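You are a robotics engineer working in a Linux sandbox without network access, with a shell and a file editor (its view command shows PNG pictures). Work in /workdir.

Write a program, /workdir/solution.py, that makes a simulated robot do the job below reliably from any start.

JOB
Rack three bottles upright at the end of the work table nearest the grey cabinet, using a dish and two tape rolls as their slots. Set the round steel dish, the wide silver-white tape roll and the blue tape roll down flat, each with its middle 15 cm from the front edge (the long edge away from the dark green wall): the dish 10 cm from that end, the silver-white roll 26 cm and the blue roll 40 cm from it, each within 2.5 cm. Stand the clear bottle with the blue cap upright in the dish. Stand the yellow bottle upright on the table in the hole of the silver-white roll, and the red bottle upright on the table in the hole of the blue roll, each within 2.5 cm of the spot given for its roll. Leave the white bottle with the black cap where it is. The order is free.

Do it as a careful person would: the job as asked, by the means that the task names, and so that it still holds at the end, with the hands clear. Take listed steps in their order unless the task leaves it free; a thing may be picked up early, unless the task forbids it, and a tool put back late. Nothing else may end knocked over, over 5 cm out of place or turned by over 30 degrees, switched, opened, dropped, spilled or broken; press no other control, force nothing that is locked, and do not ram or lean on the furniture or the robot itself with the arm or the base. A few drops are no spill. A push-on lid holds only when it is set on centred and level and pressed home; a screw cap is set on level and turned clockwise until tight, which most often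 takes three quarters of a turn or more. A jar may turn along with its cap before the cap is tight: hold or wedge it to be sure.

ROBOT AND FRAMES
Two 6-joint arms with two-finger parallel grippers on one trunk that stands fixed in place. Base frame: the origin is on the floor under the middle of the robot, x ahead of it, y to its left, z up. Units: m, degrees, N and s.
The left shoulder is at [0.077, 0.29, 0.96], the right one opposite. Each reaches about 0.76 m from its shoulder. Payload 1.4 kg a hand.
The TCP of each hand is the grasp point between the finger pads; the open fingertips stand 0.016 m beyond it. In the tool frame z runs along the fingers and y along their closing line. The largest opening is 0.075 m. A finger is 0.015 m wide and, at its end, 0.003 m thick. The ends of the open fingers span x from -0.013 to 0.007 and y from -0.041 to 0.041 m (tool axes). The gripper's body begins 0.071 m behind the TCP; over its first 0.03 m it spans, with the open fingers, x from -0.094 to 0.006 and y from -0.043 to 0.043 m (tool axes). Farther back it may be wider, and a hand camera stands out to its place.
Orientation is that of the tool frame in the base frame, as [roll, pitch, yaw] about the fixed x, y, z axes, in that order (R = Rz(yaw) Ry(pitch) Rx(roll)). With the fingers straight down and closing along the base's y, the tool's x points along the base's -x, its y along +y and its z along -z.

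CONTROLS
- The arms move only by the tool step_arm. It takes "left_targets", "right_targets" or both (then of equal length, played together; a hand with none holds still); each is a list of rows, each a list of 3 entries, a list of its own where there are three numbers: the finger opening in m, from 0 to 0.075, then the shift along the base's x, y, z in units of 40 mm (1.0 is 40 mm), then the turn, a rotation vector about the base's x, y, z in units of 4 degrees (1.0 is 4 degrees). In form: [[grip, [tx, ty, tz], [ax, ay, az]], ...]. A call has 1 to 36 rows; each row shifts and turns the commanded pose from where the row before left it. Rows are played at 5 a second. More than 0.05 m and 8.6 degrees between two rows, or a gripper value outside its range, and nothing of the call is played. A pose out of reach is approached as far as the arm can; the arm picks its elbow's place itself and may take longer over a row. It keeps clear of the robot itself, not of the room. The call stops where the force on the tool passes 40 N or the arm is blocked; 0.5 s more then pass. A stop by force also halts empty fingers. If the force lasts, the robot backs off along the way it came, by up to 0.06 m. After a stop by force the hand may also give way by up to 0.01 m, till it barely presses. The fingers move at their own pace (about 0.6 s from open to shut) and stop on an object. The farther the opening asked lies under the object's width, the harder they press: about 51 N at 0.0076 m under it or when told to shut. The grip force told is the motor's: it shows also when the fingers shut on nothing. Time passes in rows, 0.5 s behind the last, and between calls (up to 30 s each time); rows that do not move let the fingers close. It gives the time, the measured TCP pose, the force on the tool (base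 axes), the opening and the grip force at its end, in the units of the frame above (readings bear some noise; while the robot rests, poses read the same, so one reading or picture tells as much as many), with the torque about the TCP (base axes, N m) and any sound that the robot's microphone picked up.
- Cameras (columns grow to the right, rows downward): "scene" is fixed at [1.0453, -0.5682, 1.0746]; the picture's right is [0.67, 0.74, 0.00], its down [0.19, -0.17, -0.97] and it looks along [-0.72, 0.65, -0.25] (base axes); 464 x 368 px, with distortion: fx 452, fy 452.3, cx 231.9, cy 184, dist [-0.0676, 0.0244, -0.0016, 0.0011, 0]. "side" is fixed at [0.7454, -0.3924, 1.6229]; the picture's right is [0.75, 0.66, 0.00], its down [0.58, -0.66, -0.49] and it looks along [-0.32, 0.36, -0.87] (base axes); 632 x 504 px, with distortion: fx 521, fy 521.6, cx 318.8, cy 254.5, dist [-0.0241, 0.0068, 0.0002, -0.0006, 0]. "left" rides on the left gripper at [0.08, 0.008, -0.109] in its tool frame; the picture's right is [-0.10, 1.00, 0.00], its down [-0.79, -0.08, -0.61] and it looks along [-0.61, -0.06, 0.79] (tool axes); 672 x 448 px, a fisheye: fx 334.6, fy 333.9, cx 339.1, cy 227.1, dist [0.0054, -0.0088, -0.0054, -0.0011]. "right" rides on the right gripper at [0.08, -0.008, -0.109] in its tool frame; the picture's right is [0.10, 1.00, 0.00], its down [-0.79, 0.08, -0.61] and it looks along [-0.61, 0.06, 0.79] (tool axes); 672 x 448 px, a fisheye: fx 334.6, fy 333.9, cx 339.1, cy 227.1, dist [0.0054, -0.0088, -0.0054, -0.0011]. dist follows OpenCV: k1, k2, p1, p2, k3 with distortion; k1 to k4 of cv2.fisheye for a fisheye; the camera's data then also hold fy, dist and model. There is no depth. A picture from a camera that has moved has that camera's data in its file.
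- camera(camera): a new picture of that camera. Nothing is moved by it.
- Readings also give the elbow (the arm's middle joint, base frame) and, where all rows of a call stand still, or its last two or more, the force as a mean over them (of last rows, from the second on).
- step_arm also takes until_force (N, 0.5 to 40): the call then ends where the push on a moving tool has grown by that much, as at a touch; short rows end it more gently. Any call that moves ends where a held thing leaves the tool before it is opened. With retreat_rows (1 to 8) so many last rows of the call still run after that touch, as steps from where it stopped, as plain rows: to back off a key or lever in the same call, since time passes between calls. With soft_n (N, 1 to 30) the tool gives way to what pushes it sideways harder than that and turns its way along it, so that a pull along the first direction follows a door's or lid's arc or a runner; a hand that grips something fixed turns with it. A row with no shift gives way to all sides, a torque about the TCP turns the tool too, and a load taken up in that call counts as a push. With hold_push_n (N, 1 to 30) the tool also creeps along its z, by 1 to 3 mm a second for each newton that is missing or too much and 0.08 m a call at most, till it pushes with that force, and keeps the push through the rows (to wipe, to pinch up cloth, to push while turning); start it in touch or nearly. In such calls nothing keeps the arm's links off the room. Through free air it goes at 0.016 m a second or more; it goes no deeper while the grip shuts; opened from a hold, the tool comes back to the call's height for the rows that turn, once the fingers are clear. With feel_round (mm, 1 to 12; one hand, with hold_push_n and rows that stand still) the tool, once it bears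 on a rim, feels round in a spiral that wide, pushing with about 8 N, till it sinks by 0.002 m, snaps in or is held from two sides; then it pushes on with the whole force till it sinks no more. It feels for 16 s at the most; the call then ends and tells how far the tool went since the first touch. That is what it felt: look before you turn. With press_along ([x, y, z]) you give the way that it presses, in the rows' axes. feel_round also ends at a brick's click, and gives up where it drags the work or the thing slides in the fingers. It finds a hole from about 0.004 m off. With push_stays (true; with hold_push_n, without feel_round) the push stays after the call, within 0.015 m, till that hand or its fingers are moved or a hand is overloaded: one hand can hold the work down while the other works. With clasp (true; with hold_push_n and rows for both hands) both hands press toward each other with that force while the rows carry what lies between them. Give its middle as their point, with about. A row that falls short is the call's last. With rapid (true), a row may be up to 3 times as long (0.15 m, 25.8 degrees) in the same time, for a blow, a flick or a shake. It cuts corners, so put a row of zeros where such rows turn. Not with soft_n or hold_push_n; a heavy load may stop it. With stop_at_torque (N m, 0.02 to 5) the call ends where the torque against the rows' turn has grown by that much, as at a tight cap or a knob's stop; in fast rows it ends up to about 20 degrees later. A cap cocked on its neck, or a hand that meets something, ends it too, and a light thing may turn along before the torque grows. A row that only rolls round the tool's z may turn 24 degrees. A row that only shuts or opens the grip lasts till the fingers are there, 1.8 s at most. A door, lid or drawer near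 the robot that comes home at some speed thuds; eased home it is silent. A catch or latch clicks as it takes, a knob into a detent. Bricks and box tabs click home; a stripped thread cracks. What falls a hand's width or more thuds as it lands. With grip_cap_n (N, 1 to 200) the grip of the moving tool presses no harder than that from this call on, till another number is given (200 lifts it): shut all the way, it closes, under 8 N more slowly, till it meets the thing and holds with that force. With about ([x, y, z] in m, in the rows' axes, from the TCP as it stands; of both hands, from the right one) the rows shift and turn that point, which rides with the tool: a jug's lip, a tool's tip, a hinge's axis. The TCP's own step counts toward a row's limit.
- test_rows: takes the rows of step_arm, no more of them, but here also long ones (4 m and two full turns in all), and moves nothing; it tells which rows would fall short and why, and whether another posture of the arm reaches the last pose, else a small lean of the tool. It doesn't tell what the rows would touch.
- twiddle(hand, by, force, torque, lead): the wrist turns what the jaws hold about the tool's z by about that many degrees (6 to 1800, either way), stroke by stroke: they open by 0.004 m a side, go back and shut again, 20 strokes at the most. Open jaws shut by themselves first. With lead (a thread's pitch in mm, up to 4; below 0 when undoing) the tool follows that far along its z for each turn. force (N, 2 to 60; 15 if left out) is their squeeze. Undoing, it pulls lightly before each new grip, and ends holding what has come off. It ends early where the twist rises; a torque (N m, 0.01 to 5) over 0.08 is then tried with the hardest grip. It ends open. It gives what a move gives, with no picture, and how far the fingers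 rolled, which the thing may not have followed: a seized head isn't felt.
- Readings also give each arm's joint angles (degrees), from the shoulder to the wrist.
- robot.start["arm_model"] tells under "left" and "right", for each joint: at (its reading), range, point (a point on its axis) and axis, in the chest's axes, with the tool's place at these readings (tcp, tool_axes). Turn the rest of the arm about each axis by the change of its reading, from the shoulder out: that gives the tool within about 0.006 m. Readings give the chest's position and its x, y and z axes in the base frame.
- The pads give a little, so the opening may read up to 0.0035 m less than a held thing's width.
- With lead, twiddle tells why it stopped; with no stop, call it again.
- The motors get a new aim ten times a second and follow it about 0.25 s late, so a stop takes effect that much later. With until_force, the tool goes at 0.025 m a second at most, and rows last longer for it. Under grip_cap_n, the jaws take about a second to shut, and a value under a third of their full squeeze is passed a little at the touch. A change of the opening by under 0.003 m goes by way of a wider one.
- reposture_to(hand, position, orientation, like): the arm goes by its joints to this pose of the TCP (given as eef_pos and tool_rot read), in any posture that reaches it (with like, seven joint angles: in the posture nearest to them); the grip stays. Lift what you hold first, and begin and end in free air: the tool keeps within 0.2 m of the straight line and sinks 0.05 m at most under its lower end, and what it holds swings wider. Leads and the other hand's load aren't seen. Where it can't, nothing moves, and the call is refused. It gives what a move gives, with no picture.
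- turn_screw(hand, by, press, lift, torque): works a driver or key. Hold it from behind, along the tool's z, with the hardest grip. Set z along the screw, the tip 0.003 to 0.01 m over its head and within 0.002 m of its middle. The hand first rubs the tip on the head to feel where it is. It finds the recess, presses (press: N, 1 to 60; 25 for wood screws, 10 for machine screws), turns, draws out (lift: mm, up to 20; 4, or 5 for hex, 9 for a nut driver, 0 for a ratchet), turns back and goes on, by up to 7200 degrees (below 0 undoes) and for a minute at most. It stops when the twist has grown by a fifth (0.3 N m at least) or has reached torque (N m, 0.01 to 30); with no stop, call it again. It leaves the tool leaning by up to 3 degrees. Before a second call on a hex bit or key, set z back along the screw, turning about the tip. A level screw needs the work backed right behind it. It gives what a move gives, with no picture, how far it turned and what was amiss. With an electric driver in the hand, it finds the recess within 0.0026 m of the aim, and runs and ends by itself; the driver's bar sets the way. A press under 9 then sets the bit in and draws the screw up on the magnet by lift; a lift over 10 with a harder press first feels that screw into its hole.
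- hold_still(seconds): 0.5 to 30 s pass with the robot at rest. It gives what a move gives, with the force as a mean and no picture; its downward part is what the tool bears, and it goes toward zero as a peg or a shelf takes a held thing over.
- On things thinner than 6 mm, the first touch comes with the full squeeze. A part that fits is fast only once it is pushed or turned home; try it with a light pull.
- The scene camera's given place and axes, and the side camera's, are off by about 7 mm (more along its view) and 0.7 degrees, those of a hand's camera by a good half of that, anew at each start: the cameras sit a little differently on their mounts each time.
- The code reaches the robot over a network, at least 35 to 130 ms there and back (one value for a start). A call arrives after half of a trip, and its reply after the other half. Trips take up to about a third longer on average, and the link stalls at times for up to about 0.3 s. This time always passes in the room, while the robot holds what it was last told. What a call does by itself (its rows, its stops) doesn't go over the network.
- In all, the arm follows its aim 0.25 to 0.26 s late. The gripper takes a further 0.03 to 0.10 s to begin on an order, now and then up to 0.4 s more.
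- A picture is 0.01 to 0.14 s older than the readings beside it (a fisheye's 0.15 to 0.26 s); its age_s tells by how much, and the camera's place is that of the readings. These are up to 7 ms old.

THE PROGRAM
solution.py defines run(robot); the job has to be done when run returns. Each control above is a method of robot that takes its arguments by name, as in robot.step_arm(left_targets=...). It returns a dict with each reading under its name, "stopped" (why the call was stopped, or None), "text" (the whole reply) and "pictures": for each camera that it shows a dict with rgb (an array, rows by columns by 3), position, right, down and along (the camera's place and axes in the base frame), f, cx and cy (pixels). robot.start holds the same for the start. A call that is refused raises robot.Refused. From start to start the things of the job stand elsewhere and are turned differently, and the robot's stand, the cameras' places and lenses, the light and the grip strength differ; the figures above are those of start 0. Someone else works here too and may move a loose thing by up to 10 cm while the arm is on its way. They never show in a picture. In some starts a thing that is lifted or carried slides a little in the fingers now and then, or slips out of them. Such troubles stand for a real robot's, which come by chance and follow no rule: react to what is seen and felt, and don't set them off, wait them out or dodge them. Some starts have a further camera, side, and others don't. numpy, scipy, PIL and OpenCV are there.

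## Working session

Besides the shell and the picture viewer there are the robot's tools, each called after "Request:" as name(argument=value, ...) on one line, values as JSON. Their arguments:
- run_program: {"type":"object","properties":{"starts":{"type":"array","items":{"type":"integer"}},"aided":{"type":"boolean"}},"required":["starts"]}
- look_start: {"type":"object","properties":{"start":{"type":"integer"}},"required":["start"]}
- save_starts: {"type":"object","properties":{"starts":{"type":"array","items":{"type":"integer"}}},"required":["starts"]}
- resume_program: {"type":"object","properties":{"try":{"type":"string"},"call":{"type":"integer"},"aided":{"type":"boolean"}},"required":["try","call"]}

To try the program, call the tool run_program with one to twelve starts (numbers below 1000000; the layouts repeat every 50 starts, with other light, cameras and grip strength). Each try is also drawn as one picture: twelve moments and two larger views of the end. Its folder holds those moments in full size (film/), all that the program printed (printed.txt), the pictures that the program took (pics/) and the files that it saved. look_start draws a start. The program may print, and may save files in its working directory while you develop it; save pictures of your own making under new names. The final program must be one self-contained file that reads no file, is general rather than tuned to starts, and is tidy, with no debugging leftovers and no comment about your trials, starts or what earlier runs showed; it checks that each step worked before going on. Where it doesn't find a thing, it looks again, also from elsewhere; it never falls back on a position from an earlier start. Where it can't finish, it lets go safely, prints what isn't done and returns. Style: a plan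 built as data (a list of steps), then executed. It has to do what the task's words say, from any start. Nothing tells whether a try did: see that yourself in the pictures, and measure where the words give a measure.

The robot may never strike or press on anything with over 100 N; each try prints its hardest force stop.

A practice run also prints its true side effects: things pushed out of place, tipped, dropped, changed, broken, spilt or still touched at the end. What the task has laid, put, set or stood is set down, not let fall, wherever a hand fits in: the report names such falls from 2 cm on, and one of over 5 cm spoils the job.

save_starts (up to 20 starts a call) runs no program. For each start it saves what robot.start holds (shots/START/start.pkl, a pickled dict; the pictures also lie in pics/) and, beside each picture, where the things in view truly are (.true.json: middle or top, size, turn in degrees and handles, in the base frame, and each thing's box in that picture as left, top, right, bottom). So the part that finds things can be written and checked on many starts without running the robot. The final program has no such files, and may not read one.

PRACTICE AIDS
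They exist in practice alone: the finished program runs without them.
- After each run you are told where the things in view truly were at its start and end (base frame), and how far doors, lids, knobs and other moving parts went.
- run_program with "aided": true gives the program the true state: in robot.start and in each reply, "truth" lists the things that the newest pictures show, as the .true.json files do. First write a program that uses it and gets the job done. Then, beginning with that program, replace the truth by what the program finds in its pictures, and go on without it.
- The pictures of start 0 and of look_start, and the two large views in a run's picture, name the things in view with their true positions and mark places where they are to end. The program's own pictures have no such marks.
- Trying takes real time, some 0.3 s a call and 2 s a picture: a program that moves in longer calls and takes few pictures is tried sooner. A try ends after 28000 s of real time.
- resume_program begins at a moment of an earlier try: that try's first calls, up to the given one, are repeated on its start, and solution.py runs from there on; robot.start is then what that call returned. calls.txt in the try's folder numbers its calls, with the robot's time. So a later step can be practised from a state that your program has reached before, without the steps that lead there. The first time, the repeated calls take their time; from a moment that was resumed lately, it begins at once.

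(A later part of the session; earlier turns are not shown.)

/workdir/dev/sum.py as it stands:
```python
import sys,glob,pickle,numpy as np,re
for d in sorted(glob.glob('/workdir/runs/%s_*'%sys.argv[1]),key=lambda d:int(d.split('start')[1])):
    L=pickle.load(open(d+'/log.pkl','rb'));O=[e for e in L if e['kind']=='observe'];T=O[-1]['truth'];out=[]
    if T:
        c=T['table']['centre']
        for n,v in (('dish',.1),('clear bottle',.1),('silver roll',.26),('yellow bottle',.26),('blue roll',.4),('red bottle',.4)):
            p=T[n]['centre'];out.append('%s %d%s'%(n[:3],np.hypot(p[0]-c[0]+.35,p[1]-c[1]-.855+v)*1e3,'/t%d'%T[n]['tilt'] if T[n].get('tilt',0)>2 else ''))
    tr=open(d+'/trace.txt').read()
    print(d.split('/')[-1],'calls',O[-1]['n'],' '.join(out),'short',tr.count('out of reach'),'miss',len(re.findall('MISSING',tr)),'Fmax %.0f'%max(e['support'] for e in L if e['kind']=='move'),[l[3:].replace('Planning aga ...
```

Request:
run_program(starts=[28,17,14,22,29,30,31,32,33,34,35], aided=true)

```text
start 28: the program ran to its end; ended at 247 s after 136 calls; force stops 0; side effects: none; picture: runs/011_start28/film.png
truly, at the start (base frame, m): steel parts dish middle [0.515, -0.11, 0.781], turned -90.0 degrees; work table middle [0.83, -0.425, 0.38], turned -90.0 degrees; distilled water bottle middle [0.379, 0.119, 0.844], turned -70.0 degrees; stock parts dish top [0.515, -0.11, 0.774], turned -90.0 degrees; duct tape middle [0.391, -0.277, 0.784], turned -97.0 degrees; guitar polish bottle middle [0.397, -0.044, 0.824], turned -172.0 degrees; masking tape middle [0.53, -0.26, 0.772], turned -90.0 degrees; string cleaner bottle middle [0.393, -0.143, 0.824], turned 35.0 degrees; bottle cap middle [0.379, 0.119, 0.923], turned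 -70.0 degrees; bottle cap middle [0.393, -0.143, 0.883], turned 35.0 degrees; bottle cap middle [0.397, -0.044, 0.883], turned -172.0 degrees; bottle cap middle [0.45, -0.38, 0.883], turned -90.0 degrees; fret polish bottle middle [0.45, -0.38, 0.824], turned -90.0 degrees; bench tuner middle [0.66, 0.075, 0.777], turned -82.0 degrees; old string coil middle [0.65, 0.295, 0.762], turned -90.0 degrees; old string coil middle [0.68, 0.195, 0.762], turned -90.0 degrees
truly, at the end (base frame, m): steel parts dish middle [0.485, 0.323, 0.781], turned -32.0 degrees; work table middle [0.83, -0.425, 0.38], turned -90.0 degrees; distilled water bottle middle [0.485, 0.323, 0.858], turned -40.0 degrees; stock parts dish top [0.485, 0.323, 0.774], turned -32.0 degrees; duct tape middle [0.392, 0.057, 0.784], turned -114.0 degrees; guitar polish bottle middle [0.397, -0.044, 0.824], turned -172.0 degrees; masking tape middle [0.53, -0.26, 0.772], turned -90.0 degrees; string cleaner bottle middle [0.393, -0.143, 0.824], turned 35.0 degrees; bottle cap middle [0.397, -0.044, 0.883], turned -172.0 degrees; bottle cap middle [0.393, -0.143, 0.883], turned 35.0 degrees; bottle cap middle [0.485, 0.323, 0.937], turned -40.0 degrees; bench tuner middle [0.66, 0.075, 0.777], turned -82.0 degrees; tuner power button middle [0.689, 0.043, 0.795], slid to -0.0 (shut 0.0, open 0.002); old string coil middle [0.68, 0.195, 0.762], turned -90.0 degrees; old string coil middle [0.65, 0.295, 0.762], turned -90.0 degrees
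truly, parts that move: tuner power button slides from 0 (shut) to 2 (open) mm: -0 at the start, -0 to -0 on the way, -0 at the end; capo lever turns from 0 (shut) to 30 (open) degrees: -0 at the start, -0 to -0 on the way, -0 at the end; winder chuck turns from 0 (shut) to 360 (open) degrees: -0 at the start, -0 to -0 on the way, -0 at the end; sanitiser lid turns from 0 (shut) to 100 (open) degrees: -0 at the start, -0 to -0 on the way, -0 at the end
69 Planning again: the right arm stopped in row 9 (right hand): the arm was blocked; the commanded pose is now the measured one
71 Planning again: the right arm stopped in row 10 (right hand): the arm was blocked; the commanded pose is now the measured one
73 Planning again: the right arm stopped in row 7 (right hand): the arm was blocked; the commanded pose is now the measured one
75 Planning again: the right arm stopped in row 7 (right hand): the arm was blocked; the commanded pose is now the measured one
80 Planning again: the right arm stopped in row 7 (right hand): the arm was blocked; the commanded pose is now the measured one
82 Planning again: the right arm stopped in row 7 (right hand): the arm was blocked; the commanded pose is now the measured one
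88 Planning again: the right arm stopped in row 7 (right hand): the arm was blocked; the commanded pose is now the measured one
90 Planning again: the right arm stopped in row 7 (right hand): the arm was blocked; the commanded pose is now the measured one
94 Planning again: the right arm stopped in row 6 (right hand): the arm was blocked; the commanded pose is now the measured one
98 Planning again: the right arm stopped in row 6 (right hand): the arm was blocked; the commanded pose is now the measured one
102 Planning again: the right arm stopped in row 6 (right hand): the arm was blocked; the commanded pose is now the measured one
106 Planning again: the right arm stopped in row 6 (right hand): the arm was blocked; the commanded pose is now the measured one
110 Planning again: the right arm stopped in row 6 (right hand): the arm was blocked; the commanded pose is now the measured one
116 Planning again: the right arm stopped in row 7 (right hand): the arm was blocked; the commanded pose is now the measured one
118 Planning again: the right arm stopped in row 7 (right hand): the arm was blocked; the commanded pose is now the measured one
124 Planning again: the right arm stopped in row 7 (right hand): the arm was blocked; the commanded pose is now the measured one
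136 Not done: silver roll, blue roll, yellow bottle, red bottle

start 17: the program ran to its end; ended at 417 s after 219 calls; force stops 0; side effects: none; picture: runs/011_start17/film.png
truly, at the start (base frame, m): steel parts dish middle [0.565, -0.11, 0.781], turned -90.0 degrees; work table middle [0.88, -0.425, 0.38], turned -90.0 degrees; distilled water bottle middle [0.411, 0.055, 0.844], turned -173.0 degrees; stock parts dish top [0.565, -0.11, 0.774], turned -90.0 degrees; duct tape middle [0.444, -0.263, 0.784], turned -3.0 degrees; guitar polish bottle middle [0.417, -0.049, 0.824], turned -127.0 degrees; masking tape middle [0.58, -0.26, 0.772], turned -90.0 degrees; string cleaner bottle middle [0.425, -0.156, 0.824], turned 51.0 degrees; bottle cap middle [0.411, 0.055, 0.923], turned -173.0 degrees; bottle cap middle [0.417, -0.049, 0.883], turned -127.0 degrees; bottle cap middle [0.5, -0.38, 0.883], turned -90.0 degrees; bottle cap middle [0.425, -0.156, 0.883], turned 51.0 degrees; fret polish bottle middle [0.5, -0.38, 0.824], turned -90.0 degrees
truly, at the end (base frame, m): steel parts dish middle [0.536, 0.33, 0.781], turned -34.0 degrees; work table middle [0.88, -0.425, 0.38], turned -90.0 degrees; distilled water bottle middle [0.545, 0.332, 0.858], turned -144.0 degrees; stock parts dish top [0.536, 0.33, 0.774], turned -34.0 degrees; duct tape middle [0.53, 0.169, 0.784], turned 59.0 degrees; guitar polish bottle middle [0.536, 0.168, 0.824], turned -96.0 degrees; masking tape middle [0.529, 0.029, 0.772], turned -88.0 degrees; string cleaner bottle middle [0.536, 0.033, 0.824], turned 66.0 degrees; bottle cap middle [0.545, 0.332, 0.937], turned -144.0 degrees; bottle cap middle [0.536, 0.168, 0.883], turned -96.0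 degrees; bottle cap middle [0.5, -0.38, 0.883], turned -90.0 degrees; bottle cap middle [0.536, 0.033, 0.883], turned 66.0 degrees; fret polish bottle middle [0.5, -0.38, 0.824], turned -90.0 degrees
truly, parts that move: tuner power button slides from 0 (shut) to 2 (open) mm: -0 at the start, -0 to -0 on the way, -0 at the end; winder chuck turns from 0 (shut) to 360 (open) degrees: -0 at the start, -0 to -0 on the way, -0 at the end; sanitiser lid turns from 0 (shut) to 100 (open) degrees: -0 at the start, -0 to -0 on the way, -0 at the end; capo lever turns from 0 (shut) to 30 (open) degrees: -0 at the start, -0 to -0 on the way, -0 at the end; sanitiser start button slides from 0 (shut) to 1 (open) mm: -0 at the start, -0 to -0 on the way, -0 at the end
6 Planning again: the dish is not seen where it was expected
12 Planning again: the dish is not seen where it was expected
18 Planning again: the dish is not seen where it was expected
24 Planning again: the dish is not seen where it was expected
219 All three bottles are racked.

start 14: the program ran to its end; ended at 312 s after 162 calls; force stops 0; side effects: none; picture: runs/011_start14/film.png
truly, at the start (base frame, m): steel parts dish middle [0.515, -0.06, 0.781], turned -90.0 degrees; work table middle [0.83, -0.375, 0.38], turned -90.0 degrees; distilled water bottle middle [0.387, 0.159, 0.844], turned 67.0 degrees; stock parts dish top [0.515, -0.06, 0.774], turned -90.0 degrees; duct tape middle [0.391, -0.214, 0.784], turned 88.0 degrees; guitar polish bottle middle [0.355, 0.049, 0.824], turned -89.0 degrees; masking tape middle [0.53, -0.21, 0.772], turned -90.0 degrees; string cleaner bottle middle [0.374, -0.044, 0.824], turned 37.0 degrees; bottle cap middle [0.387, 0.159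, 0.923], turned 67.0 degrees; bottle cap middle [0.355, 0.049, 0.883], turned -89.0 degrees; bottle cap middle [0.374, -0.044, 0.883], turned 37.0 degrees; bottle cap middle [0.45, -0.33, 0.883], turned -90.0 degrees; fret polish bottle middle [0.45, -0.33, 0.824], turned -90.0 degrees; bench tuner middle [0.66, 0.125, 0.777], turned -82.0 degrees
truly, at the end (base frame, m): steel parts dish middle [0.485, 0.375, 0.781], turned -30.0 degrees; work table middle [0.83, -0.375, 0.38], turned -90.0 degrees; distilled water bottle middle [0.486, 0.372, 0.858], turned 114.0 degrees; stock parts dish top [0.485, 0.375, 0.774], turned -30.0 degrees; duct tape middle [0.484, 0.219, 0.784], turned 134.0 degrees; guitar polish bottle middle [0.483, 0.22, 0.824], turned -30.0 degrees; masking tape middle [0.482, 0.079, 0.772], turned -90.0 degrees; string cleaner bottle middle [0.482, 0.08, 0.824], turned 52.0 degrees; bottle cap middle [0.486, 0.372, 0.937], turned 114.0 degrees; bottle cap middle [0.483, 0.22, 0.883], turned -30.0 degrees; bottle cap middle [0.482, 0.08, 0.883], turned 52.0 degrees; bottle cap middle [0.45, -0.33, 0.883], turned -90.0 degrees; fret polish bottle middle [0.45, -0.33, 0.824], turned -90.0 degrees; old string coil middle [0.65, 0.345, 0.762], turned -90.0 degrees
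truly, parts that move: tuner power button slides from 0 (shut) to 2 (open) mm: -0 at the start, -0 to -0 on the way, -0 at the end; capo lever turns from 0 (shut) to 30 (open) degrees: -0 at the start, -0 to -0 on the way, -0 at the end; winder chuck turns from 0 (shut) to 360 (open) degrees: -0 at the start, -0 to -0 on the way, -0 at the end; sanitiser lid turns from 0 (shut) to 100 (open) degrees: -0 at the start, -0 to -0 on the way, -0 at the end; sanitiser start button slides from 0 (shut) to 1 (open) mm: -0 at the start, -0 to -0 on the way, -0 at the end
162 All three bottles are racked.

start 22: the program ran to its end; ended at 360 s after 193 calls; force stops 0; side effects: none; picture: runs/011_start22/film.png
truly, at the start (base frame, m): steel parts dish middle [0.545, -0.05, 0.781], turned -3.0 degrees; work table middle [0.88, -0.425, 0.38], turned -90.0 degrees; distilled water bottle middle [0.414, 0.123, 0.844], turned -126.0 degrees; stock parts dish top [0.545, -0.05, 0.774], turned -3.0 degrees; duct tape middle [0.432, -0.255, 0.784], turned -95.0 degrees; guitar polish bottle middle [0.412, 0.004, 0.824], turned -5.0 degrees; masking tape middle [0.58, -0.26, 0.772], turned -90.0 degrees; string cleaner bottle middle [0.417, -0.124, 0.824], turned 168.0 degrees; bottle cap middle [0.414, 0.123, 0.923], turned -126.0 degrees; bottle cap middle [0.417, -0.124, 0.883], turned 168.0 degrees; bottle cap middle [0.412, 0.004, 0.883], turned -5.0 degrees; bottle cap middle [0.5, -0.38, 0.883], turned -90.0 degrees; fret polish bottle middle [0.5, -0.38, 0.824], turned -90.0 degrees
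truly, at the end (base frame, m): steel parts dish middle [0.537, 0.324, 0.781], turned 69.0 degrees; work table middle [0.88, -0.425, 0.38], turned -90.0 degrees; distilled water bottle middle [0.537, 0.324, 0.858], turned -97.0 degrees; stock parts dish top [0.537, 0.324, 0.774], turned 69.0 degrees; duct tape middle [0.53, 0.168, 0.784], turned -31.0 degrees; guitar polish bottle middle [0.531, 0.169, 0.824], turned 25.0 degrees; masking tape middle [0.533, 0.028, 0.772], turned -87.0 degrees; string cleaner bottle middle [0.536, 0.026, 0.824], turned -177.0 degrees; bottle cap middle [0.537, 0.324, 0.937], turned -97.0 degrees; bottle cap middle [0.531, 0.169, 0.883], turned 25.0 degrees; bottle cap middle [0.5, -0.38, 0.883], turned -90.0 degrees; bottle cap middle [0.536, 0.026, 0.883], turned -177.0 degrees; fret polish bottle middle [0.5, -0.38, 0.824], turned -90.0 degrees
truly, parts that move: tuner power button slides from 0 (shut) to 2 (open) mm: -0 at the start, -0 to -0 on the way, -0 at the end; capo lever turns from 0 (shut) to 30 (open) degrees: -0 at the start, -0 to -0 on the way, -0 at the end; winder chuck turns from 0 (shut) to 360 (open) degrees: -0 at the start, -0 to -0 on the way, -0 at the end; sanitiser lid turns from 0 (shut) to 100 (open) degrees: -0 at the start, -0 to -0 on the way, -0 at the end; winder direction switch slides from -2 (shut) to 2 (open) mm: -2 at the start, -2 to -2 on the way, -2 at the end; sanitiser start button slides from 0 (shut) to 1 (open) mm: -0 at the start, -0 to -0 on the way, -0 at the end
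193 All three bottles are racked.

start 29: the program ran to its end; ended at 351 s after 185 calls; force stops 0; side effects: none; picture: runs/011_start29/film.png
truly, at the start (base frame, m): steel parts dish middle [0.563, -0.111, 0.781], turned 87.0 degrees; work table middle [0.88, -0.475, 0.38], turned -90.0 degrees; distilled water bottle middle [0.406, 0.13, 0.844], turned 88.0 degrees; stock parts dish top [0.563, -0.111, 0.774], turned 87.0 degrees; duct tape middle [0.45, -0.3, 0.784], turned -90.0 degrees; guitar polish bottle middle [0.408, -0.085, 0.824], turned -104.0 degrees; masking tape middle [0.582, -0.282, 0.772], turned 88.0 degrees; string cleaner bottle middle [0.436, -0.195, 0.824], turned 64.0 degrees; bottle cap middle [0.406, 0.13, 0.923], turned 88.0 degrees; bottle cap middle [0.408, -0.085, 0.883], turned -104.0 degrees; bottle cap middle [0.436, -0.195, 0.883], turned 64.0 degrees; bottle cap middle [0.5, -0.43, 0.883], turned -90.0 degrees; fret polish bottle middle [0.5, -0.43, 0.824], turned -90.0 degrees
truly, at the end (base frame, m): steel parts dish middle [0.534, 0.276, 0.781], turned 103.0 degrees; work table middle [0.88, -0.475, 0.38], turned -90.0 degrees; distilled water bottle middle [0.536, 0.276, 0.858], turned 118.0 degrees; stock parts dish top [0.534, 0.276, 0.774], turned 103.0 degrees; duct tape middle [0.535, 0.121, 0.784], turned -44.0 degrees; guitar polish bottle middle [0.537, 0.121, 0.824], turned -74.0 degrees; masking tape middle [0.53, -0.023, 0.772], turned 161.0 degrees; string cleaner bottle middle [0.537, -0.019, 0.824], turned 79.0 degrees; bottle cap middle [0.536, 0.276, 0.937], turned 118.0 degrees; bottle cap middle [0.5, -0.43, 0.883], turned -90.0 degrees; bottle cap middle [0.537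, 0.121, 0.883], turned -74.0 degrees; fret polish bottle middle [0.5, -0.43, 0.824], turned -90.0 degrees; bottle cap middle [0.537, -0.019, 0.883], turned 79.0 degrees
truly, parts that move: tuner power button slides from 0 (shut) to 2 (open) mm: -0 at the start, -0 to -0 on the way, -0 at the end; capo lever turns from 0 (shut) to 30 (open) degrees: -0 at the start, -0 to -0 on the way, -0 at the end; winder chuck turns from 0 (shut) to 360 (open) degrees: -0 at the start, -0 to -0 on the way, -0 at the end; sanitiser lid turns from 0 (shut) to 100 (open) degrees: -0 at the start, -0 to -0 on the way, -0 at the end; winder direction switch slides from -2 (shut) to 2 (open) mm: -2 at the start, -2 to -2 on the way, -2 at the end
19 Planning again: the left arm stopped in row 14 (left hand): the held thing left the tool; the commanded pose is now the measured one
185 All three bottles are racked.

start 30: the program ran to its end; ended at 299 s after 161 calls; force stops 0; side effects: none; picture: runs/011_start30/film.png
truly, at the start (base frame, m): steel parts dish middle [0.451, -0.081, 0.781], turned 91.0 degrees; work table middle [0.78, -0.425, 0.38], turned -90.0 degrees; distilled water bottle middle [0.365, 0.14, 0.844], turned -175.0 degrees; stock parts dish top [0.451, -0.081, 0.774], turned 91.0 degrees; duct tape middle [0.35, -0.25, 0.784], turned -90.0 degrees; guitar polish bottle middle [0.335, 0.061, 0.824], turned 75.0 degrees; masking tape middle [0.48, -0.26, 0.772], turned -90.0 degrees; string cleaner bottle middle [0.302, -0.146, 0.824], turned 56.0 degrees; bottle cap middle [0.365, 0.14, 0.923], turned -175.0 degrees; bottle cap middle [0.302, -0.146, 0.883], turned 56.0 degrees; bottle cap middle [0.335, 0.061, 0.883], turned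 75.0 degrees; bottle cap middle [0.4, -0.38, 0.883], turned -90.0 degrees; fret polish bottle middle [0.4, -0.38, 0.824], turned -90.0 degrees; bench tuner middle [0.61, 0.075, 0.777], turned -82.0 degrees; tuner power button middle [0.639, 0.043, 0.795], slid to -0.0 (shut 0.0, open 0.002); old string coil middle [0.63, 0.195, 0.762], turned -90.0 degrees
truly, at the end (base frame, m): steel parts dish middle [0.431, 0.329, 0.781], turned 150.0 degrees; work table middle [0.78, -0.425, 0.38], turned -90.0 degrees; distilled water bottle middle [0.427, 0.329, 0.858], turned -146.0 degrees; stock parts dish top [0.431, 0.329, 0.774], turned 150.0 degrees; duct tape middle [0.432, 0.171, 0.784], turned -57.0 degrees; guitar polish bottle middle [0.435, 0.172, 0.824], turned 106.0 degrees; masking tape middle [0.432, 0.028, 0.772], turned -59.0 degrees; string cleaner bottle middle [0.435, 0.03, 0.824], turned 71.0 degrees; bottle cap middle [0.427, 0.329, 0.937], turned -146.0 degrees; bottle cap middle [0.435, 0.172, 0.883], turned 106.0 degrees; bottle cap middle [0.4, -0.38, 0.883], turned -90.0 degrees; fret polish bottle middle [0.4, -0.38, 0.824], turned -90.0 degrees; bottle cap middle [0.435, 0.03, 0.883], turned 71.0 degrees; old string coil middle [0.6, 0.295, 0.762], turned -90.0 degrees; old string coil middle [0.63, 0.195, 0.762], turned -90.0 degrees; bench tuner middle [0.61, 0.075, 0.777], turned -82.0 degrees
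truly, parts that move: tuner power button slides from 0 (shut) to 2 (open) mm: -0 at the start, -0 to -0 on the way, -0 at the end; capo lever turns from 0 (shut) to 30 (open) degrees: -0 at the start, -0 to -0 on the way, -0 at the end; winder chuck turns from 0 (shut) to 360 (open) degrees: -0 at the start, -0 to -0 on the way, -0 at the end; sanitiser lid turns from 0 (shut) to 100 (open) degrees: -0 at the start, -0 to -0 on the way, -0 at the end
161 All three bottles are racked.

start 31: the program ran to its end; ended at 510 s after 223 calls; force stops 0; side effects: none; picture: runs/011_start31/film.png
truly, at the start (base frame, m): steel parts dish middle [0.445, -0.05, 0.781], turned -9.0 degrees; work table middle [0.78, -0.425, 0.38], turned -90.0 degrees; distilled water bottle middle [0.37, 0.1, 0.844], turned -83.0 degrees; stock parts dish top [0.445, -0.05, 0.774], turned -9.0 degrees; duct tape middle [0.35, -0.25, 0.784], turned -90.0 degrees; guitar polish bottle middle [0.316, -0.006, 0.824], turned -72.0 degrees; masking tape middle [0.48, -0.26, 0.772], turned -90.0 degrees; string cleaner bottle middle [0.301, -0.096, 0.824], turned 179.0 degrees; bottle cap middle [0.37, 0.1, 0.923], turned -83.0 degrees; bottle cap middle [0.316, -0.006, 0.883], turned -72.0 degrees; bottle cap middle [0.4, -0.38, 0.883], turned -90.0 degrees; bottle cap middle [0.301, -0.096, 0.883], turned 179.0 degrees; fret polish bottle middle [0.4, -0.38, 0.824], turned -90.0 degrees; bench tuner middle [0.61, 0.075, 0.777], turned -82.0 degrees; tuner power button middle [0.639, 0.043, 0.795], slid to -0.0 (shut 0.0, open 0.002); old string coil middle [0.63, 0.195, 0.762], turned -90.0 degrees
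truly, at the end (base frame, m): steel parts dish middle [0.434, 0.324, 0.781], turned 95.0 degrees; work table middle [0.78, -0.425, 0.38], turned -90.0 degrees; distilled water bottle middle [0.436, 0.321, 0.858], turned -79.0 degrees; duct tape middle [0.431, 0.17, 0.784], turned -49.0 degrees; guitar polish bottle middle [0.431, 0.17, 0.824], turned 3.0 degrees; masking tape middle [0.432, 0.027, 0.772], turned -43.0 degrees; string cleaner bottle middle [0.431, 0.028, 0.824], turned 179.0 degrees; bottle cap middle [0.436, 0.321, 0.937], turned -79.0 degrees; bottle cap middle [0.431, 0.17, 0.883], turned 3.0 degrees; bottle cap middle [0.4, -0.38, 0.883], turned -90.0 degrees; fret polish bottle middle [0.4, -0.38, 0.824], turned -90.0 degrees; bottle cap middle [0.431, 0.028, 0.883], turned 179.0 degrees; old string coil middle [0.6, 0.295, 0.762], turned -90.0 degrees; old string coil middle [0.63, 0.195, 0.762], turned -90.0 degrees; bench tuner middle [0.61, 0.075, 0.777], turned -82.0 degrees
truly, parts that move: tuner power button slides from 0 (shut) to 2 (open) mm: -0 at the start, -0 to -0 on the way, -0 at the end; capo lever turns from 0 (shut) to 30 (open) degrees: -0 at the start, -0 to -0 on the way, -0 at the end; winder chuck turns from 0 (shut) to 360 (open) degrees: -0 at the start, -0 to -0 on the way, -0 at the end; sanitiser lid turns from 0 (shut) to 100 (open) degrees: -0 at the start, -0 to -0 on the way, -0 at the end
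39 Planning again: the clear bottle is not seen where it was expected
51 Planning again: the clear bottle is not seen where it was expected
85 Planning again: the blue roll is no longer where it was
148 Planning again: the blue roll is no longer where it was
184 Planning again: the red bottle is not seen where it was expected
223 All three bottles are racked.

start 32: the program ran to its end; ended at 324 s after 170 calls; force stops 0; side effects: none; picture: runs/011_start32/film.png
truly, at the start (base frame, m): steel parts dish middle [0.444, -0.08, 0.781], turned -86.0 degrees; work table middle [0.78, -0.425, 0.38], turned -90.0 degrees; distilled water bottle middle [0.32, 0.128, 0.844], turned 97.0 degrees; stock parts dish top [0.444, -0.08, 0.774], turned -86.0 degrees; duct tape middle [0.35, -0.25, 0.784], turned -90.0 degrees; guitar polish bottle middle [0.323, 0.009, 0.824], turned -102.0 degrees; masking tape middle [0.48, -0.26, 0.772], turned -90.0 degrees; string cleaner bottle middle [0.309, -0.101, 0.824], turned 178.0 degrees; bottle cap middle [0.32, 0.128, 0.923], turned 97.0 degrees; bottle cap middle [0.309, -0.101, 0.883], turned 178.0 degrees; bottle cap middle [0.323, 0.009, 0.883], turned -102.0 degrees; bottle cap middle [0.4, -0.38, 0.883], turned -90.0 degrees; fret polish bottle middle [0.4, -0.38, 0.824], turned -90.0 degrees; bench tuner middle [0.61, 0.075, 0.777], turned -82.0 degrees; tuner power button middle [0.639, 0.043, 0.795], slid to -0.0 (shut 0.0, open 0.002); old string coil middle [0.63, 0.195, 0.762], turned -90.0 degrees
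truly, at the end (base frame, m): steel parts dish middle [0.433, 0.326, 0.781], turned -11.0 degrees; work table middle [0.78, -0.425, 0.38], turned -90.0 degrees; distilled water bottle middle [0.432, 0.323, 0.858], turned 127.0 degrees; stock parts dish top [0.433, 0.326, 0.774], turned -11.0 degrees; duct tape middle [0.432, 0.167, 0.784], turned -76.0 degrees; guitar polish bottle middle [0.436, 0.167, 0.824], turned -87.0 degrees; masking tape middle [0.429, 0.026, 0.772], turned -43.0 degrees; string cleaner bottle middle [0.43, 0.026, 0.824], turned -152.0 degrees; bottle cap middle [0.432, 0.323, 0.937], turned 127.0 degrees; bottle cap middle [0.436, 0.167, 0.883], turned -87.0 degrees; bottle cap middle [0.4, -0.38, 0.883], turned -90.0 degrees; fret polish bottle middle [0.4, -0.38, 0.824], turned -90.0 degrees; bottle cap middle [0.43, 0.026, 0.883], turned -152.0 degrees; old string coil middle [0.6, 0.295, 0.762], turned -90.0 degrees; old string coil middle [0.63, 0.195, 0.762], turned -90.0 degrees; bench tuner middle [0.61, 0.075, 0.777], turned -82.0 degrees
truly, parts that move: tuner power button slides from 0 (shut) to 2 (open) mm: -0 at the start, -0 to -0 on the way, -0 at the end; capo lever turns from 0 (shut) to 30 (open) degrees: -0 at the start, -0 to -0 on the way, -0 at the end; winder chuck turns from 0 (shut) to 360 (open) degrees: -0 at the start, -0 to -0 on the way, -0 at the end; sanitiser lid turns from 0 (shut) to 100 (open) degrees: -0 at the start, -0 to -0 on the way, -0 at the end
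63 Planning again: the silver roll is not seen where it was expected
170 All three bottles are racked.

start 33: the program ran to its end; ended at 313 s after 165 calls; force stops 0; side effects: none; picture: runs/011_start33/film.png
truly, at the start (base frame, m): steel parts dish middle [0.499, -0.085, 0.781], turned 88.0 degrees; work table middle [0.83, -0.425, 0.38], turned -90.0 degrees; distilled water bottle middle [0.386, 0.144, 0.844], turned 141.0 degrees; stock parts dish top [0.499, -0.085, 0.774], turned 88.0 degrees; duct tape middle [0.4, -0.243, 0.784], turned 89.0 degrees; guitar polish bottle middle [0.361, 0.015, 0.824], turned -67.0 degrees; masking tape middle [0.53, -0.26, 0.772], turned -90.0 degrees; string cleaner bottle middle [0.36, -0.13, 0.824], turned -85.0 degrees; bottle cap middle [0.386, 0.144, 0.923], turned 141.0 degrees; bottle cap middle [0.361, 0.015, 0.883], turned -67.0 degrees; bottle cap middle [0.45, -0.38, 0.883], turned -90.0 degrees; fret polish bottle middle [0.45, -0.38, 0.824], turned -90.0 degrees; bottle cap middle [0.36, -0.13, 0.883], turned -85.0 degrees
truly, at the end (base frame, m): steel parts dish middle [0.486, 0.326, 0.781], turned 145.0 degrees; work table middle [0.83, -0.425, 0.38], turned -90.0 degrees; distilled water bottle middle [0.486, 0.326, 0.858], turned 172.0 degrees; stock parts dish top [0.486, 0.326, 0.774], turned 145.0 degrees; duct tape middle [0.484, 0.175, 0.784], turned 105.0 degrees; guitar polish bottle middle [0.487, 0.175, 0.824], turned -37.0 degrees; masking tape middle [0.48, 0.029, 0.772], turned -32.0 degrees; string cleaner bottle middle [0.483, 0.03, 0.824], turned -55.0 degrees; bottle cap middle [0.486, 0.326, 0.937], turned 172.0 degrees; bottle cap middle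 [0.487, 0.175, 0.883], turned -37.0 degrees; bottle cap middle [0.45, -0.38, 0.883], turned -90.0 degrees; fret polish bottle middle [0.45, -0.38, 0.824], turned -90.0 degrees; bottle cap middle [0.483, 0.03, 0.883], turned -55.0 degrees; old string coil middle [0.65, 0.295, 0.762], turned -90.0 degrees
truly, parts that move: tuner power button slides from 0 (shut) to 2 (open) mm: -0 at the start, -0 to -0 on the way, -0 at the end; capo lever turns from 0 (shut) to 30 (open) degrees: -0 at the start, -0 to -0 on the way, -0 at the end; winder chuck turns from 0 (shut) to 360 (open) degrees: -0 at the start, -0 to -0 on the way, -0 at the end; sanitiser lid turns from 0 (shut) to 100 (open) degrees: -0 at the start, -0 to -0 on the way, -0 at the end; winder direction switch slides from -2 (shut) to 2 (open) mm: -2 at the start, -2 to -2 on the way, -2 at the end
165 All three bottles are racked.

start 34: the program ran to its end; ended at 339 s after 180 calls; force stops 0; side effects: none; picture: runs/011_start34/film.png
truly, at the start (base frame, m): steel parts dish middle [0.493, -0.089, 0.781], turned -84.0 degrees; work table middle [0.83, -0.425, 0.38], turned -90.0 degrees; distilled water bottle middle [0.4, 0.164, 0.844], turned 110.0 degrees; stock parts dish top [0.493, -0.089, 0.774], turned -84.0 degrees; duct tape middle [0.393, -0.269, 0.784], turned -172.0 degrees; guitar polish bottle middle [0.353, -0.01, 0.824], turned 2.0 degrees; masking tape middle [0.53, -0.26, 0.772], turned -90.0 degrees; string cleaner bottle middle [0.364, -0.153, 0.824], turned -156.0 degrees; bottle cap middle [0.364, -0.153, 0.883], turned -156.0 degrees; bottle cap middle [0.4, 0.164, 0.923], turned 110.0 degrees; bottle cap middle [0.353, -0.01, 0.883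], turned 2.0 degrees; bottle cap middle [0.45, -0.38, 0.883], turned -90.0 degrees; fret polish bottle middle [0.45, -0.38, 0.824], turned -90.0 degrees; bench tuner middle [0.66, 0.075, 0.777], turned -82.0 degrees
truly, at the end (base frame, m): steel parts dish middle [0.484, 0.325, 0.781], turned -66.0 degrees; work table middle [0.83, -0.425, 0.38], turned -90.0 degrees; distilled water bottle middle [0.485, 0.324, 0.858], turned 128.0 degrees; stock parts dish top [0.484, 0.325, 0.774], turned -66.0 degrees; duct tape middle [0.484, 0.169, 0.784], turned -109.0 degrees; guitar polish bottle middle [0.486, 0.17, 0.824], turned 31.0 degrees; masking tape middle [0.481, 0.028, 0.772], turned -79.0 degrees; string cleaner bottle middle [0.482, 0.03, 0.824], turned -141.0 degrees; bottle cap middle [0.485, 0.324, 0.937], turned 128.0 degrees; bottle cap middle [0.486, 0.17, 0.883], turned 31.0 degrees; bottle cap middle [0.45, -0.38, 0.883], turned -90.0 degrees; fret polish bottle middle [0.45, -0.38, 0.824], turned -90.0 degrees; bottle cap middle [0.482, 0.03, 0.883], turned -141.0 degrees; old string coil middle [0.65, 0.295, 0.762], turned -90.0 degrees
truly, parts that move: tuner power button slides from 0 (shut) to 2 (open) mm: -0 at the start, -0 to -0 on the way, -0 at the end; capo lever turns from 0 (shut) to 30 (open) degrees: -0 at the start, -0 to -0 on the way, -0 at the end; winder chuck turns from 0 (shut) to 360 (open) degrees: -0 at the start, -0 to -0 on the way, -0 at the end; sanitiser lid turns from 0 (shut) to 100 (open) degrees: -0 at the start, -0 to -0 on the way, -0 at the end; sanitiser start button slides from 0 (shut) to 1 (open) mm: -0 at the start, -0 to -0 on the way, -0 at the end
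9 Planning again: the dish is not seen where it was expected
180 All three bottles are racked.

start 35: the program ran to its end; ended at 307 s after 166 calls; force stops 0; side effects: none; picture: runs/011_start35/film.png
truly, at the start (base frame, m): steel parts dish middle [0.515, -0.06, 0.781], turned -90.0 degrees; work table middle [0.83, -0.375, 0.38], turned -90.0 degrees; distilled water bottle middle [0.427, 0.16, 0.844], turned -171.0 degrees; stock parts dish top [0.515, -0.06, 0.774], turned -90.0 degrees; duct tape middle [0.4, -0.2, 0.784], turned -90.0 degrees; guitar polish bottle middle [0.4, 0.057, 0.824], turned 11.0 degrees; masking tape middle [0.53, -0.21, 0.772], turned -90.0 degrees; string cleaner bottle middle [0.39, -0.048, 0.824], turned 153.0 degrees; bottle cap middle [0.427, 0.16, 0.923], turned -171.0 degrees; bottle cap middle [0.4, 0.057, 0.883], turned 11.0 degrees; bottle cap middle [0.45, -0.33, 0.883], turned -90.0 degrees; bottle cap middle [0.39, -0.048, 0.883], turned 153.0 degrees; fret polish bottle middle [0.45, -0.33, 0.824], turned -90.0 degrees; bench tuner middle [0.66, 0.125, 0.777], turned -82.0 degrees; tuner power button middle [0.689, 0.093, 0.795], slid to -0.0 (shut 0.0, open 0.002); old string coil middle [0.68, 0.245, 0.762], turned -90.0 degrees
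truly, at the end (base frame, m): steel parts dish middle [0.481, 0.383, 0.781], turned -111.0 degrees; work table middle [0.83, -0.375, 0.38], turned -90.0 degrees; distilled water bottle middle [0.481, 0.381, 0.858], turned -139.0 degrees; stock parts dish top [0.481, 0.383, 0.774], turned -111.0 degrees; duct tape middle [0.482, 0.219, 0.784], turned -29.0 degrees; guitar polish bottle middle [0.484, 0.22, 0.824], turned 27.0 degrees; masking tape middle [0.483, 0.079, 0.772], turned -87.0 degrees; string cleaner bottle middle [0.485, 0.082, 0.824], turned 167.0 degrees; bottle cap middle [0.481, 0.381, 0.937], turned -139.0 degrees; bottle cap middle [0.484, 0.22, 0.883], turned 27.0 degrees; bottle cap middle [0.485, 0.082, 0.883], turned 167.0 degrees; bottle cap middle [0.45, -0.33, 0.883], turned -90.0 degrees; fret polish bottle middle [0.45, -0.33, 0.824], turned -90.0 degrees; old string coil middle [0.65, 0.345, 0.762], turned -90.0 degrees
truly, parts that move: tuner power button slides from 0 (shut) to 2 (open) mm: -0 at the start, -0 to -0 on the way, -0 at the end; capo lever turns from 0 (shut) to 30 (open) degrees: -0 at the start, -0 to -0 on the way, -0 at the end; winder chuck turns from 0 (shut) to 360 (open) degrees: -0 at the start, -0 to -0 on the way, -0 at the end; sanitiser lid turns from 0 (shut) to 100 (open) degrees: -0 at the start, -0 to -0 on the way, -0 at the end; winder direction switch slides from -2 (shut) to 2 (open) mm: -2 at the start, -2 to -2 on the way, -2 at the end
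166 All three bottles are racked.
```

```bash
cd /workdir && python3 dev/sum.py 011; sed -n '/^ *5[0-9] /,/^ *84 /p' runs/011_start28/trace.txt | cut -c1-260
```

```text
011_start14 calls 162 dis 7 cle 9 sil 4 yel 3 blu 2 red 2 short 0 miss 1 Fmax 4 []
011_start17 calls 219 dis 6 cle 15 sil 1 yel 6 blu 1 red 6 short 0 miss 2 Fmax 4 ['the dish is not seen where it was expected', 'the dish is not seen where it was expected', 'the dish is not seen where it was expected', 'the dish is not seen where it was expected']
011_start22 calls 193 dis 9 cle 9 sil 2 yel 1 blu 3 red 7 short 0 miss 0 Fmax 4 []
011_start28 calls 125 dis 8 cle 8 sil 141 yel 229 blu 294 red 193 short 0 miss 0 Fmax 7 ['the right arm stopped in row 9 (right hand): the arm was blocked; the ', 'the right arm stopped in row 10 (right hand): the arm was blocked; the', 'the right arm stopped in row 7 (right hand): the arm was blocked; the ', 'the right arm stopped in row 7 (right hand): the arm was blocked; the ', 'the right arm stopped in row 7 (right hand): the arm was blocked; the ', 'the right arm stopped in row 7 (right hand): the arm was blocked; the ', 'the right arm stopped in row 7 (right hand): the arm was blocked; the ', 'the right arm stopped in row 7 (right hand): the arm was blocked; the ', 'the right arm stopped in row 6 (right hand): the arm was blocked; the ', 'the right arm stopped in row 6 (right hand): the arm was blocked; the ', 'the right arm stopped in row 6 (right hand): the arm was blocked; the ', 'the right arm stopped in row 6 (right hand): the arm was blocked; the ', 'the right arm stopped in row 6 (right hand): the arm was blocked; the ', 'the right arm stopped in row 7 (right hand): the arm was blocked; the ', 'the right arm stopped in row 7 (right hand): the arm was blocked; the ',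 'the right arm stopped in row 7 (right hand): the arm was blocked; the ', 'Not done: silver roll, blue roll, yellow bottle, red bottle']
011_start29 calls 185 dis 5 cle 7 sil 5 yel 7 blu 3 red 7 short 0 miss 0 Fmax 4 ['the left arm stopped in row 14 (left hand): the held thing left the to']
011_start30 calls 161 dis 1 cle 3 sil 2 yel 5 blu 2 red 4 short 1 miss 0 Fmax 4 []
011_start31 calls 223 dis 7 cle 10 sil 0 yel 0 blu 3 red 2 short 0 miss 26 Fmax 7 ['the clear bottle is not seen where it was expected', 'the clear bottle is not seen where it was expected', 'the blue roll is no longer where it was', 'the blue roll is no longer where it was', 'the red bottle is not seen where it was expected']
011_start32 calls 170 dis 4 cle 7 sil 3 yel 6 blu 4 red 3 short 0 miss 0 Fmax 5 ['the silver roll is not seen where it was expected']
011_start33 calls 165 dis 7 cle 7 sil 6 yel 8 blu 0 red 3 short 1 miss 0 Fmax 4 []
011_start34 calls 180 dis 6 cle 7 sil 4 yel 6 blu 2 red 2 short 0 miss 0 Fmax 7 ['the dish is not seen where it was expected']
011_start35 calls 166 dis 3 cle 1 sil 2 yel 4 blu 3 red 5 short 0 miss 0 Fmax 8 []
   50 t= 96.4 l n= 3 d=[0. 0. 0.] p=[486.1 322.9 940.5] g=32.7/32.7 gf=0 F=[2.1 0.5 1.9] 
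   51 t= 97.6 l n= 3 d=[0. 0. 0.] p=[486.1 322.6 940.4] g=38.6/38.7 gf=0 F=[0.  0.4 0.7] 
   52 t= 99.0 l n= 3 d=[0. 0. 0.] p=[487.2 322.7 938.5] g=62.5/62.7 gf=0 F=[0.7 0.4 0.5] 
   53 LOOK left 0.2s cle 0.9/0.89 e=-2,1,0 | dis 0.4/1.00 e=-1,2,0 | tab 1.00
   54 t=102.1 l n=11 d=[ 1.6 -0.3 64.8] p=[ 486.4  322.6 1004.9] g=62.5/62.7 gf=0 F=[-6.3 -0.6 -3.6] 
   55 LOOK left 0.2s cle 0.7/0.91 e=-1,1,0 | dis 0.3/1.00 e=-1,2,0 | tab 1.00
STEP silver roll right (0.15, 0.26) p40 y59 o55
   56 t=106.4 l n=16 d=[-246.3  195.4   18.3] p=[ 241.3  516.2 1022.8] g=62.5/62.7 gf=0 F=[-1.3 -2.3 -1.7] 
        err [ 0.8 -0.   0.8] top 18
   57 t=112.0 r n=24 d=[106.6 250.   -0.8] p=[ 326.3 -295.  1033.3] g=54.9/55.0 gf=0 F=[-1.7 -1.1 -1.4] 
        err [ 0.2  2.2 -1.5] top 0
   58 LOOK right 0.8s blu 1.0/0.91 e=-1,2,0 | yel 0.6/0.76 e=-1,0,0 | red 0.9/0.81 e=-1,1,0 | whi 0.9/0.93 e=-1,3,0 | sil 1.0/0.96 e=0,2,0 | dis 0.2/0.38 e=-1,2,0 | tab 0.57
   59 t=116.2 r n=11 d=[  19.    35.  -167.3] p=[ 347.3 -258.9  868.7] g=54.9/55.0 gf=0 F=[0.2 1.  1.9] 
        err [-2.1 -1.3 -1.1] top 0
   60 LOOK right 0.3s blu 0.6/0.94 e=-1,2,0 | yel 0.2/0.57 e=-1,0,0 | red 0.8/0.75 e=-1,1,0 | whi 0.2/0.92 e=-1,3,0 | sil 0.9/0.94 e=-1,2,0 | tab 0.70
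   61 t=119.6 r n= 9 d=[ -0.4  -0.1 -42.8] p=[ 347.9 -257.8  826.1] g=54.9/55.0 gf=0 F=[-0.1  0.3  2.1] 
   62 LOOK right 0.3s blu 0.2/0.94 e=-1,2,0 | red 0.4/0.94 e=-1,1,0 | sil 0.9/0.91 e=0,2,0 | tab 0.85
   63 t=121.7 r n= 6 d=[ 0.6 -1.  -7.1] p=[ 347.3 -258.8  818.4] g=54.9/55.0 gf=0 F=[-0.6  1.6  2.1] 
   64 t=123.3 r n= 3 d=[0. 0. 0.] p=[ 348.4 -259.1  818.9] g=21.1/0.0 gf=52 F=[-0.7  1.   2.2] 
   65 t=125.5 r n= 8 d=[ 6.3 -0.5 32.6] p=[ 341.  -258.5  837.8] g=21.1/0.0 gf=51 F=[ 0.9  0.7 -6. ] 
   66 LOOK scene 0.3s blu 1.0/0.86 e=-1,2,0 | yel 1.0/0.87 e=-1,1,0 | red 1.0/0.72 e=0,1,0 | cle 0.8/0.83 e=-1,1,0 | whi 0.9/0.83 e=-1,2,0 | dis 0.9/0.84 e=-1,2,0 | tab 0.97
   67 LOOK right 0.3s blu 0.2/0.96 e=-1,2,0 | sil* 0.7/0.82 e=-1,1,1 tilt 2/2 | dis 0.1/0.08 e=-1,2,0 | tab 0.92
   68 t=134.8 r n=36 d=[ 98.6 460.   85.8] p=[445.5 194.  920.7] g=21.1/0.0 gf=51 F=[ -9.3 -12.6  -4.6] 
   69 t=137.7 r n= 9 d=[-19.6  20.5 -73.3] p=[421.9 210.1 845.4] g=21.1/0.0 gf=51 F=[ 1.2  0.7 -0.7] STOP stopped in row 9 (right hand): the arm was blocked; the commanded pose is now the measured one[stops so far: 1] [stopped in row 9 (right hand): the arm wa
!! Planning again: the right arm stopped in row 9 (right hand): the arm was blocked; the commanded pose is now the measured one
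   70 LOOK right 0.2s sil* 0.7/0.96 e=-2,6,1 tilt 4/4 | dis 0.3/0.72 e=-1,3,0 | tab 0.92
   71 t=141.8 r n=10 d=[ 5.6 11.8 32.7] p=[419.8 212.  841.7] g=21.1/0.0 gf=51 F=[ 1.   0.3 -4.4] STOP stopped in row 10 (right hand): the arm was blocked; the commanded pose is now the measured one[stops so far: 2] [stopped in row 10 (right hand): the arm was
!! Planning again: the right arm stopped in row 10 (right hand): the arm was blocked; the commanded pose is now the measured one
   72 LOOK right 0.5s sil* 0.7/0.97 e=-1,5,1 tilt 4/3 | dis 0.6/0.60 e=-1,3,0 | tab 0.90
   73 t=145.4 r n= 7 d=[-2.5 -1.6 30.8] p=[411.7 201.9 843.7] g=21.1/0.0 gf=51 F=[ 3.7  5.6 -3.6] STOP stopped in row 7 (right hand): the arm was blocked; the commanded pose is now the measured one[stops so far: 3] [stopped in row 7 (right hand): the arm was b
!! Planning again: the right arm stopped in row 7 (right hand): the arm was blocked; the commanded pose is now the measured one
   74 LOOK right 0.2s sil* 0.7/0.99 e=-1,4,0 tilt 4/3 | dis 0.6/0.74 e=-1,3,0 | tab 0.92
   75 t=148.9 r n= 7 d=[-2.5 -1.6 28.2] p=[403.1 191.9 845. ] g=21.1/0.0 gf=51 F=[ 3.2  4.  -3.5] STOP stopped in row 7 (right hand): the arm was blocked; the commanded pose is now the measured one[stops so far: 4] [stopped in row 7 (right hand): the arm was b
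!! Planning again: the right arm stopped in row 7 (right hand): the arm was blocked; the commanded pose is now the measured one
   76 LOOK right 0.2s sil* 0.7/0.99 e=-1,4,1 tilt 3/3 | dis 0.6/0.76 e=-1,3,0 | tab 0.94
   77 t=151.8 r n= 7 d=[-2.3 -1.4 26.3] p=[400.5 188.  855.5] g=21.1/0.0 gf=50 F=[ 3.6  5.2 -3.8] [stops so far: 4]
        err [ -1.5  -2.4 -12. ] top 20
   78 LOOK right 0.2s sil* 0.7/0.96 e=-1,4,2 tilt 1/1 | dis 0.5/0.77 e=-1,3,0 | tab 0.99
   79 LOOK right 0.2s sil* 0.7/0.96 e=-1,4,2 tilt 1/1 | dis 0.5/0.71 e=-1,4,0 | tab 0.99
   80 t=155.5 r n= 7 d=[  0.1   0.7 -29.6] p=[396.9 187.8 837.7] g=21.1/0.0 gf=51 F=[ 0.9  0.8 -0.4] STOP stopped in row 7 (right hand): the arm was blocked; the commanded pose is now the measured one[stops so far: 5] [stopped in row 7 (right hand): the arm wa
!! Planning again: the right arm stopped in row 7 (right hand): the arm was blocked; the commanded pose is now the measured one
   81 LOOK right 0.6s sil* 0.7/0.99 e=-1,5,1 tilt 1/1 | dis 0.6/0.67 e=-1,4,0 | tab 0.72
   82 t=159.3 r n= 7 d=[-0.4  1.8 37. ] p=[389.6 181.3 844.7] g=21.1/0.0 gf=51 F=[ 2.7  2.9 -4.6] STOP stopped in row 7 (right hand): the arm was blocked; the commanded pose is now the measured one[stops so far: 6] [stopped in row 7 (right hand): the arm was b
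!! Planning again: the right arm stopped in row 7 (right hand): the arm was blocked; the commanded pose is now the measured one
   83 LOOK right 0.6s sil* 0.7/0.97 e=-1,4,1 tilt 3/3 | dis 0.6/0.66 e=0,3,0 | tab 0.71
   84 t=162.7 r n= 7 d=[-2.2 -1.5 25.9] p=[386.8 177.3 855.9] g=21.1/0.0 gf=50 F=[ 3.8  5.9 -3.8] [stops so far: 6]
```

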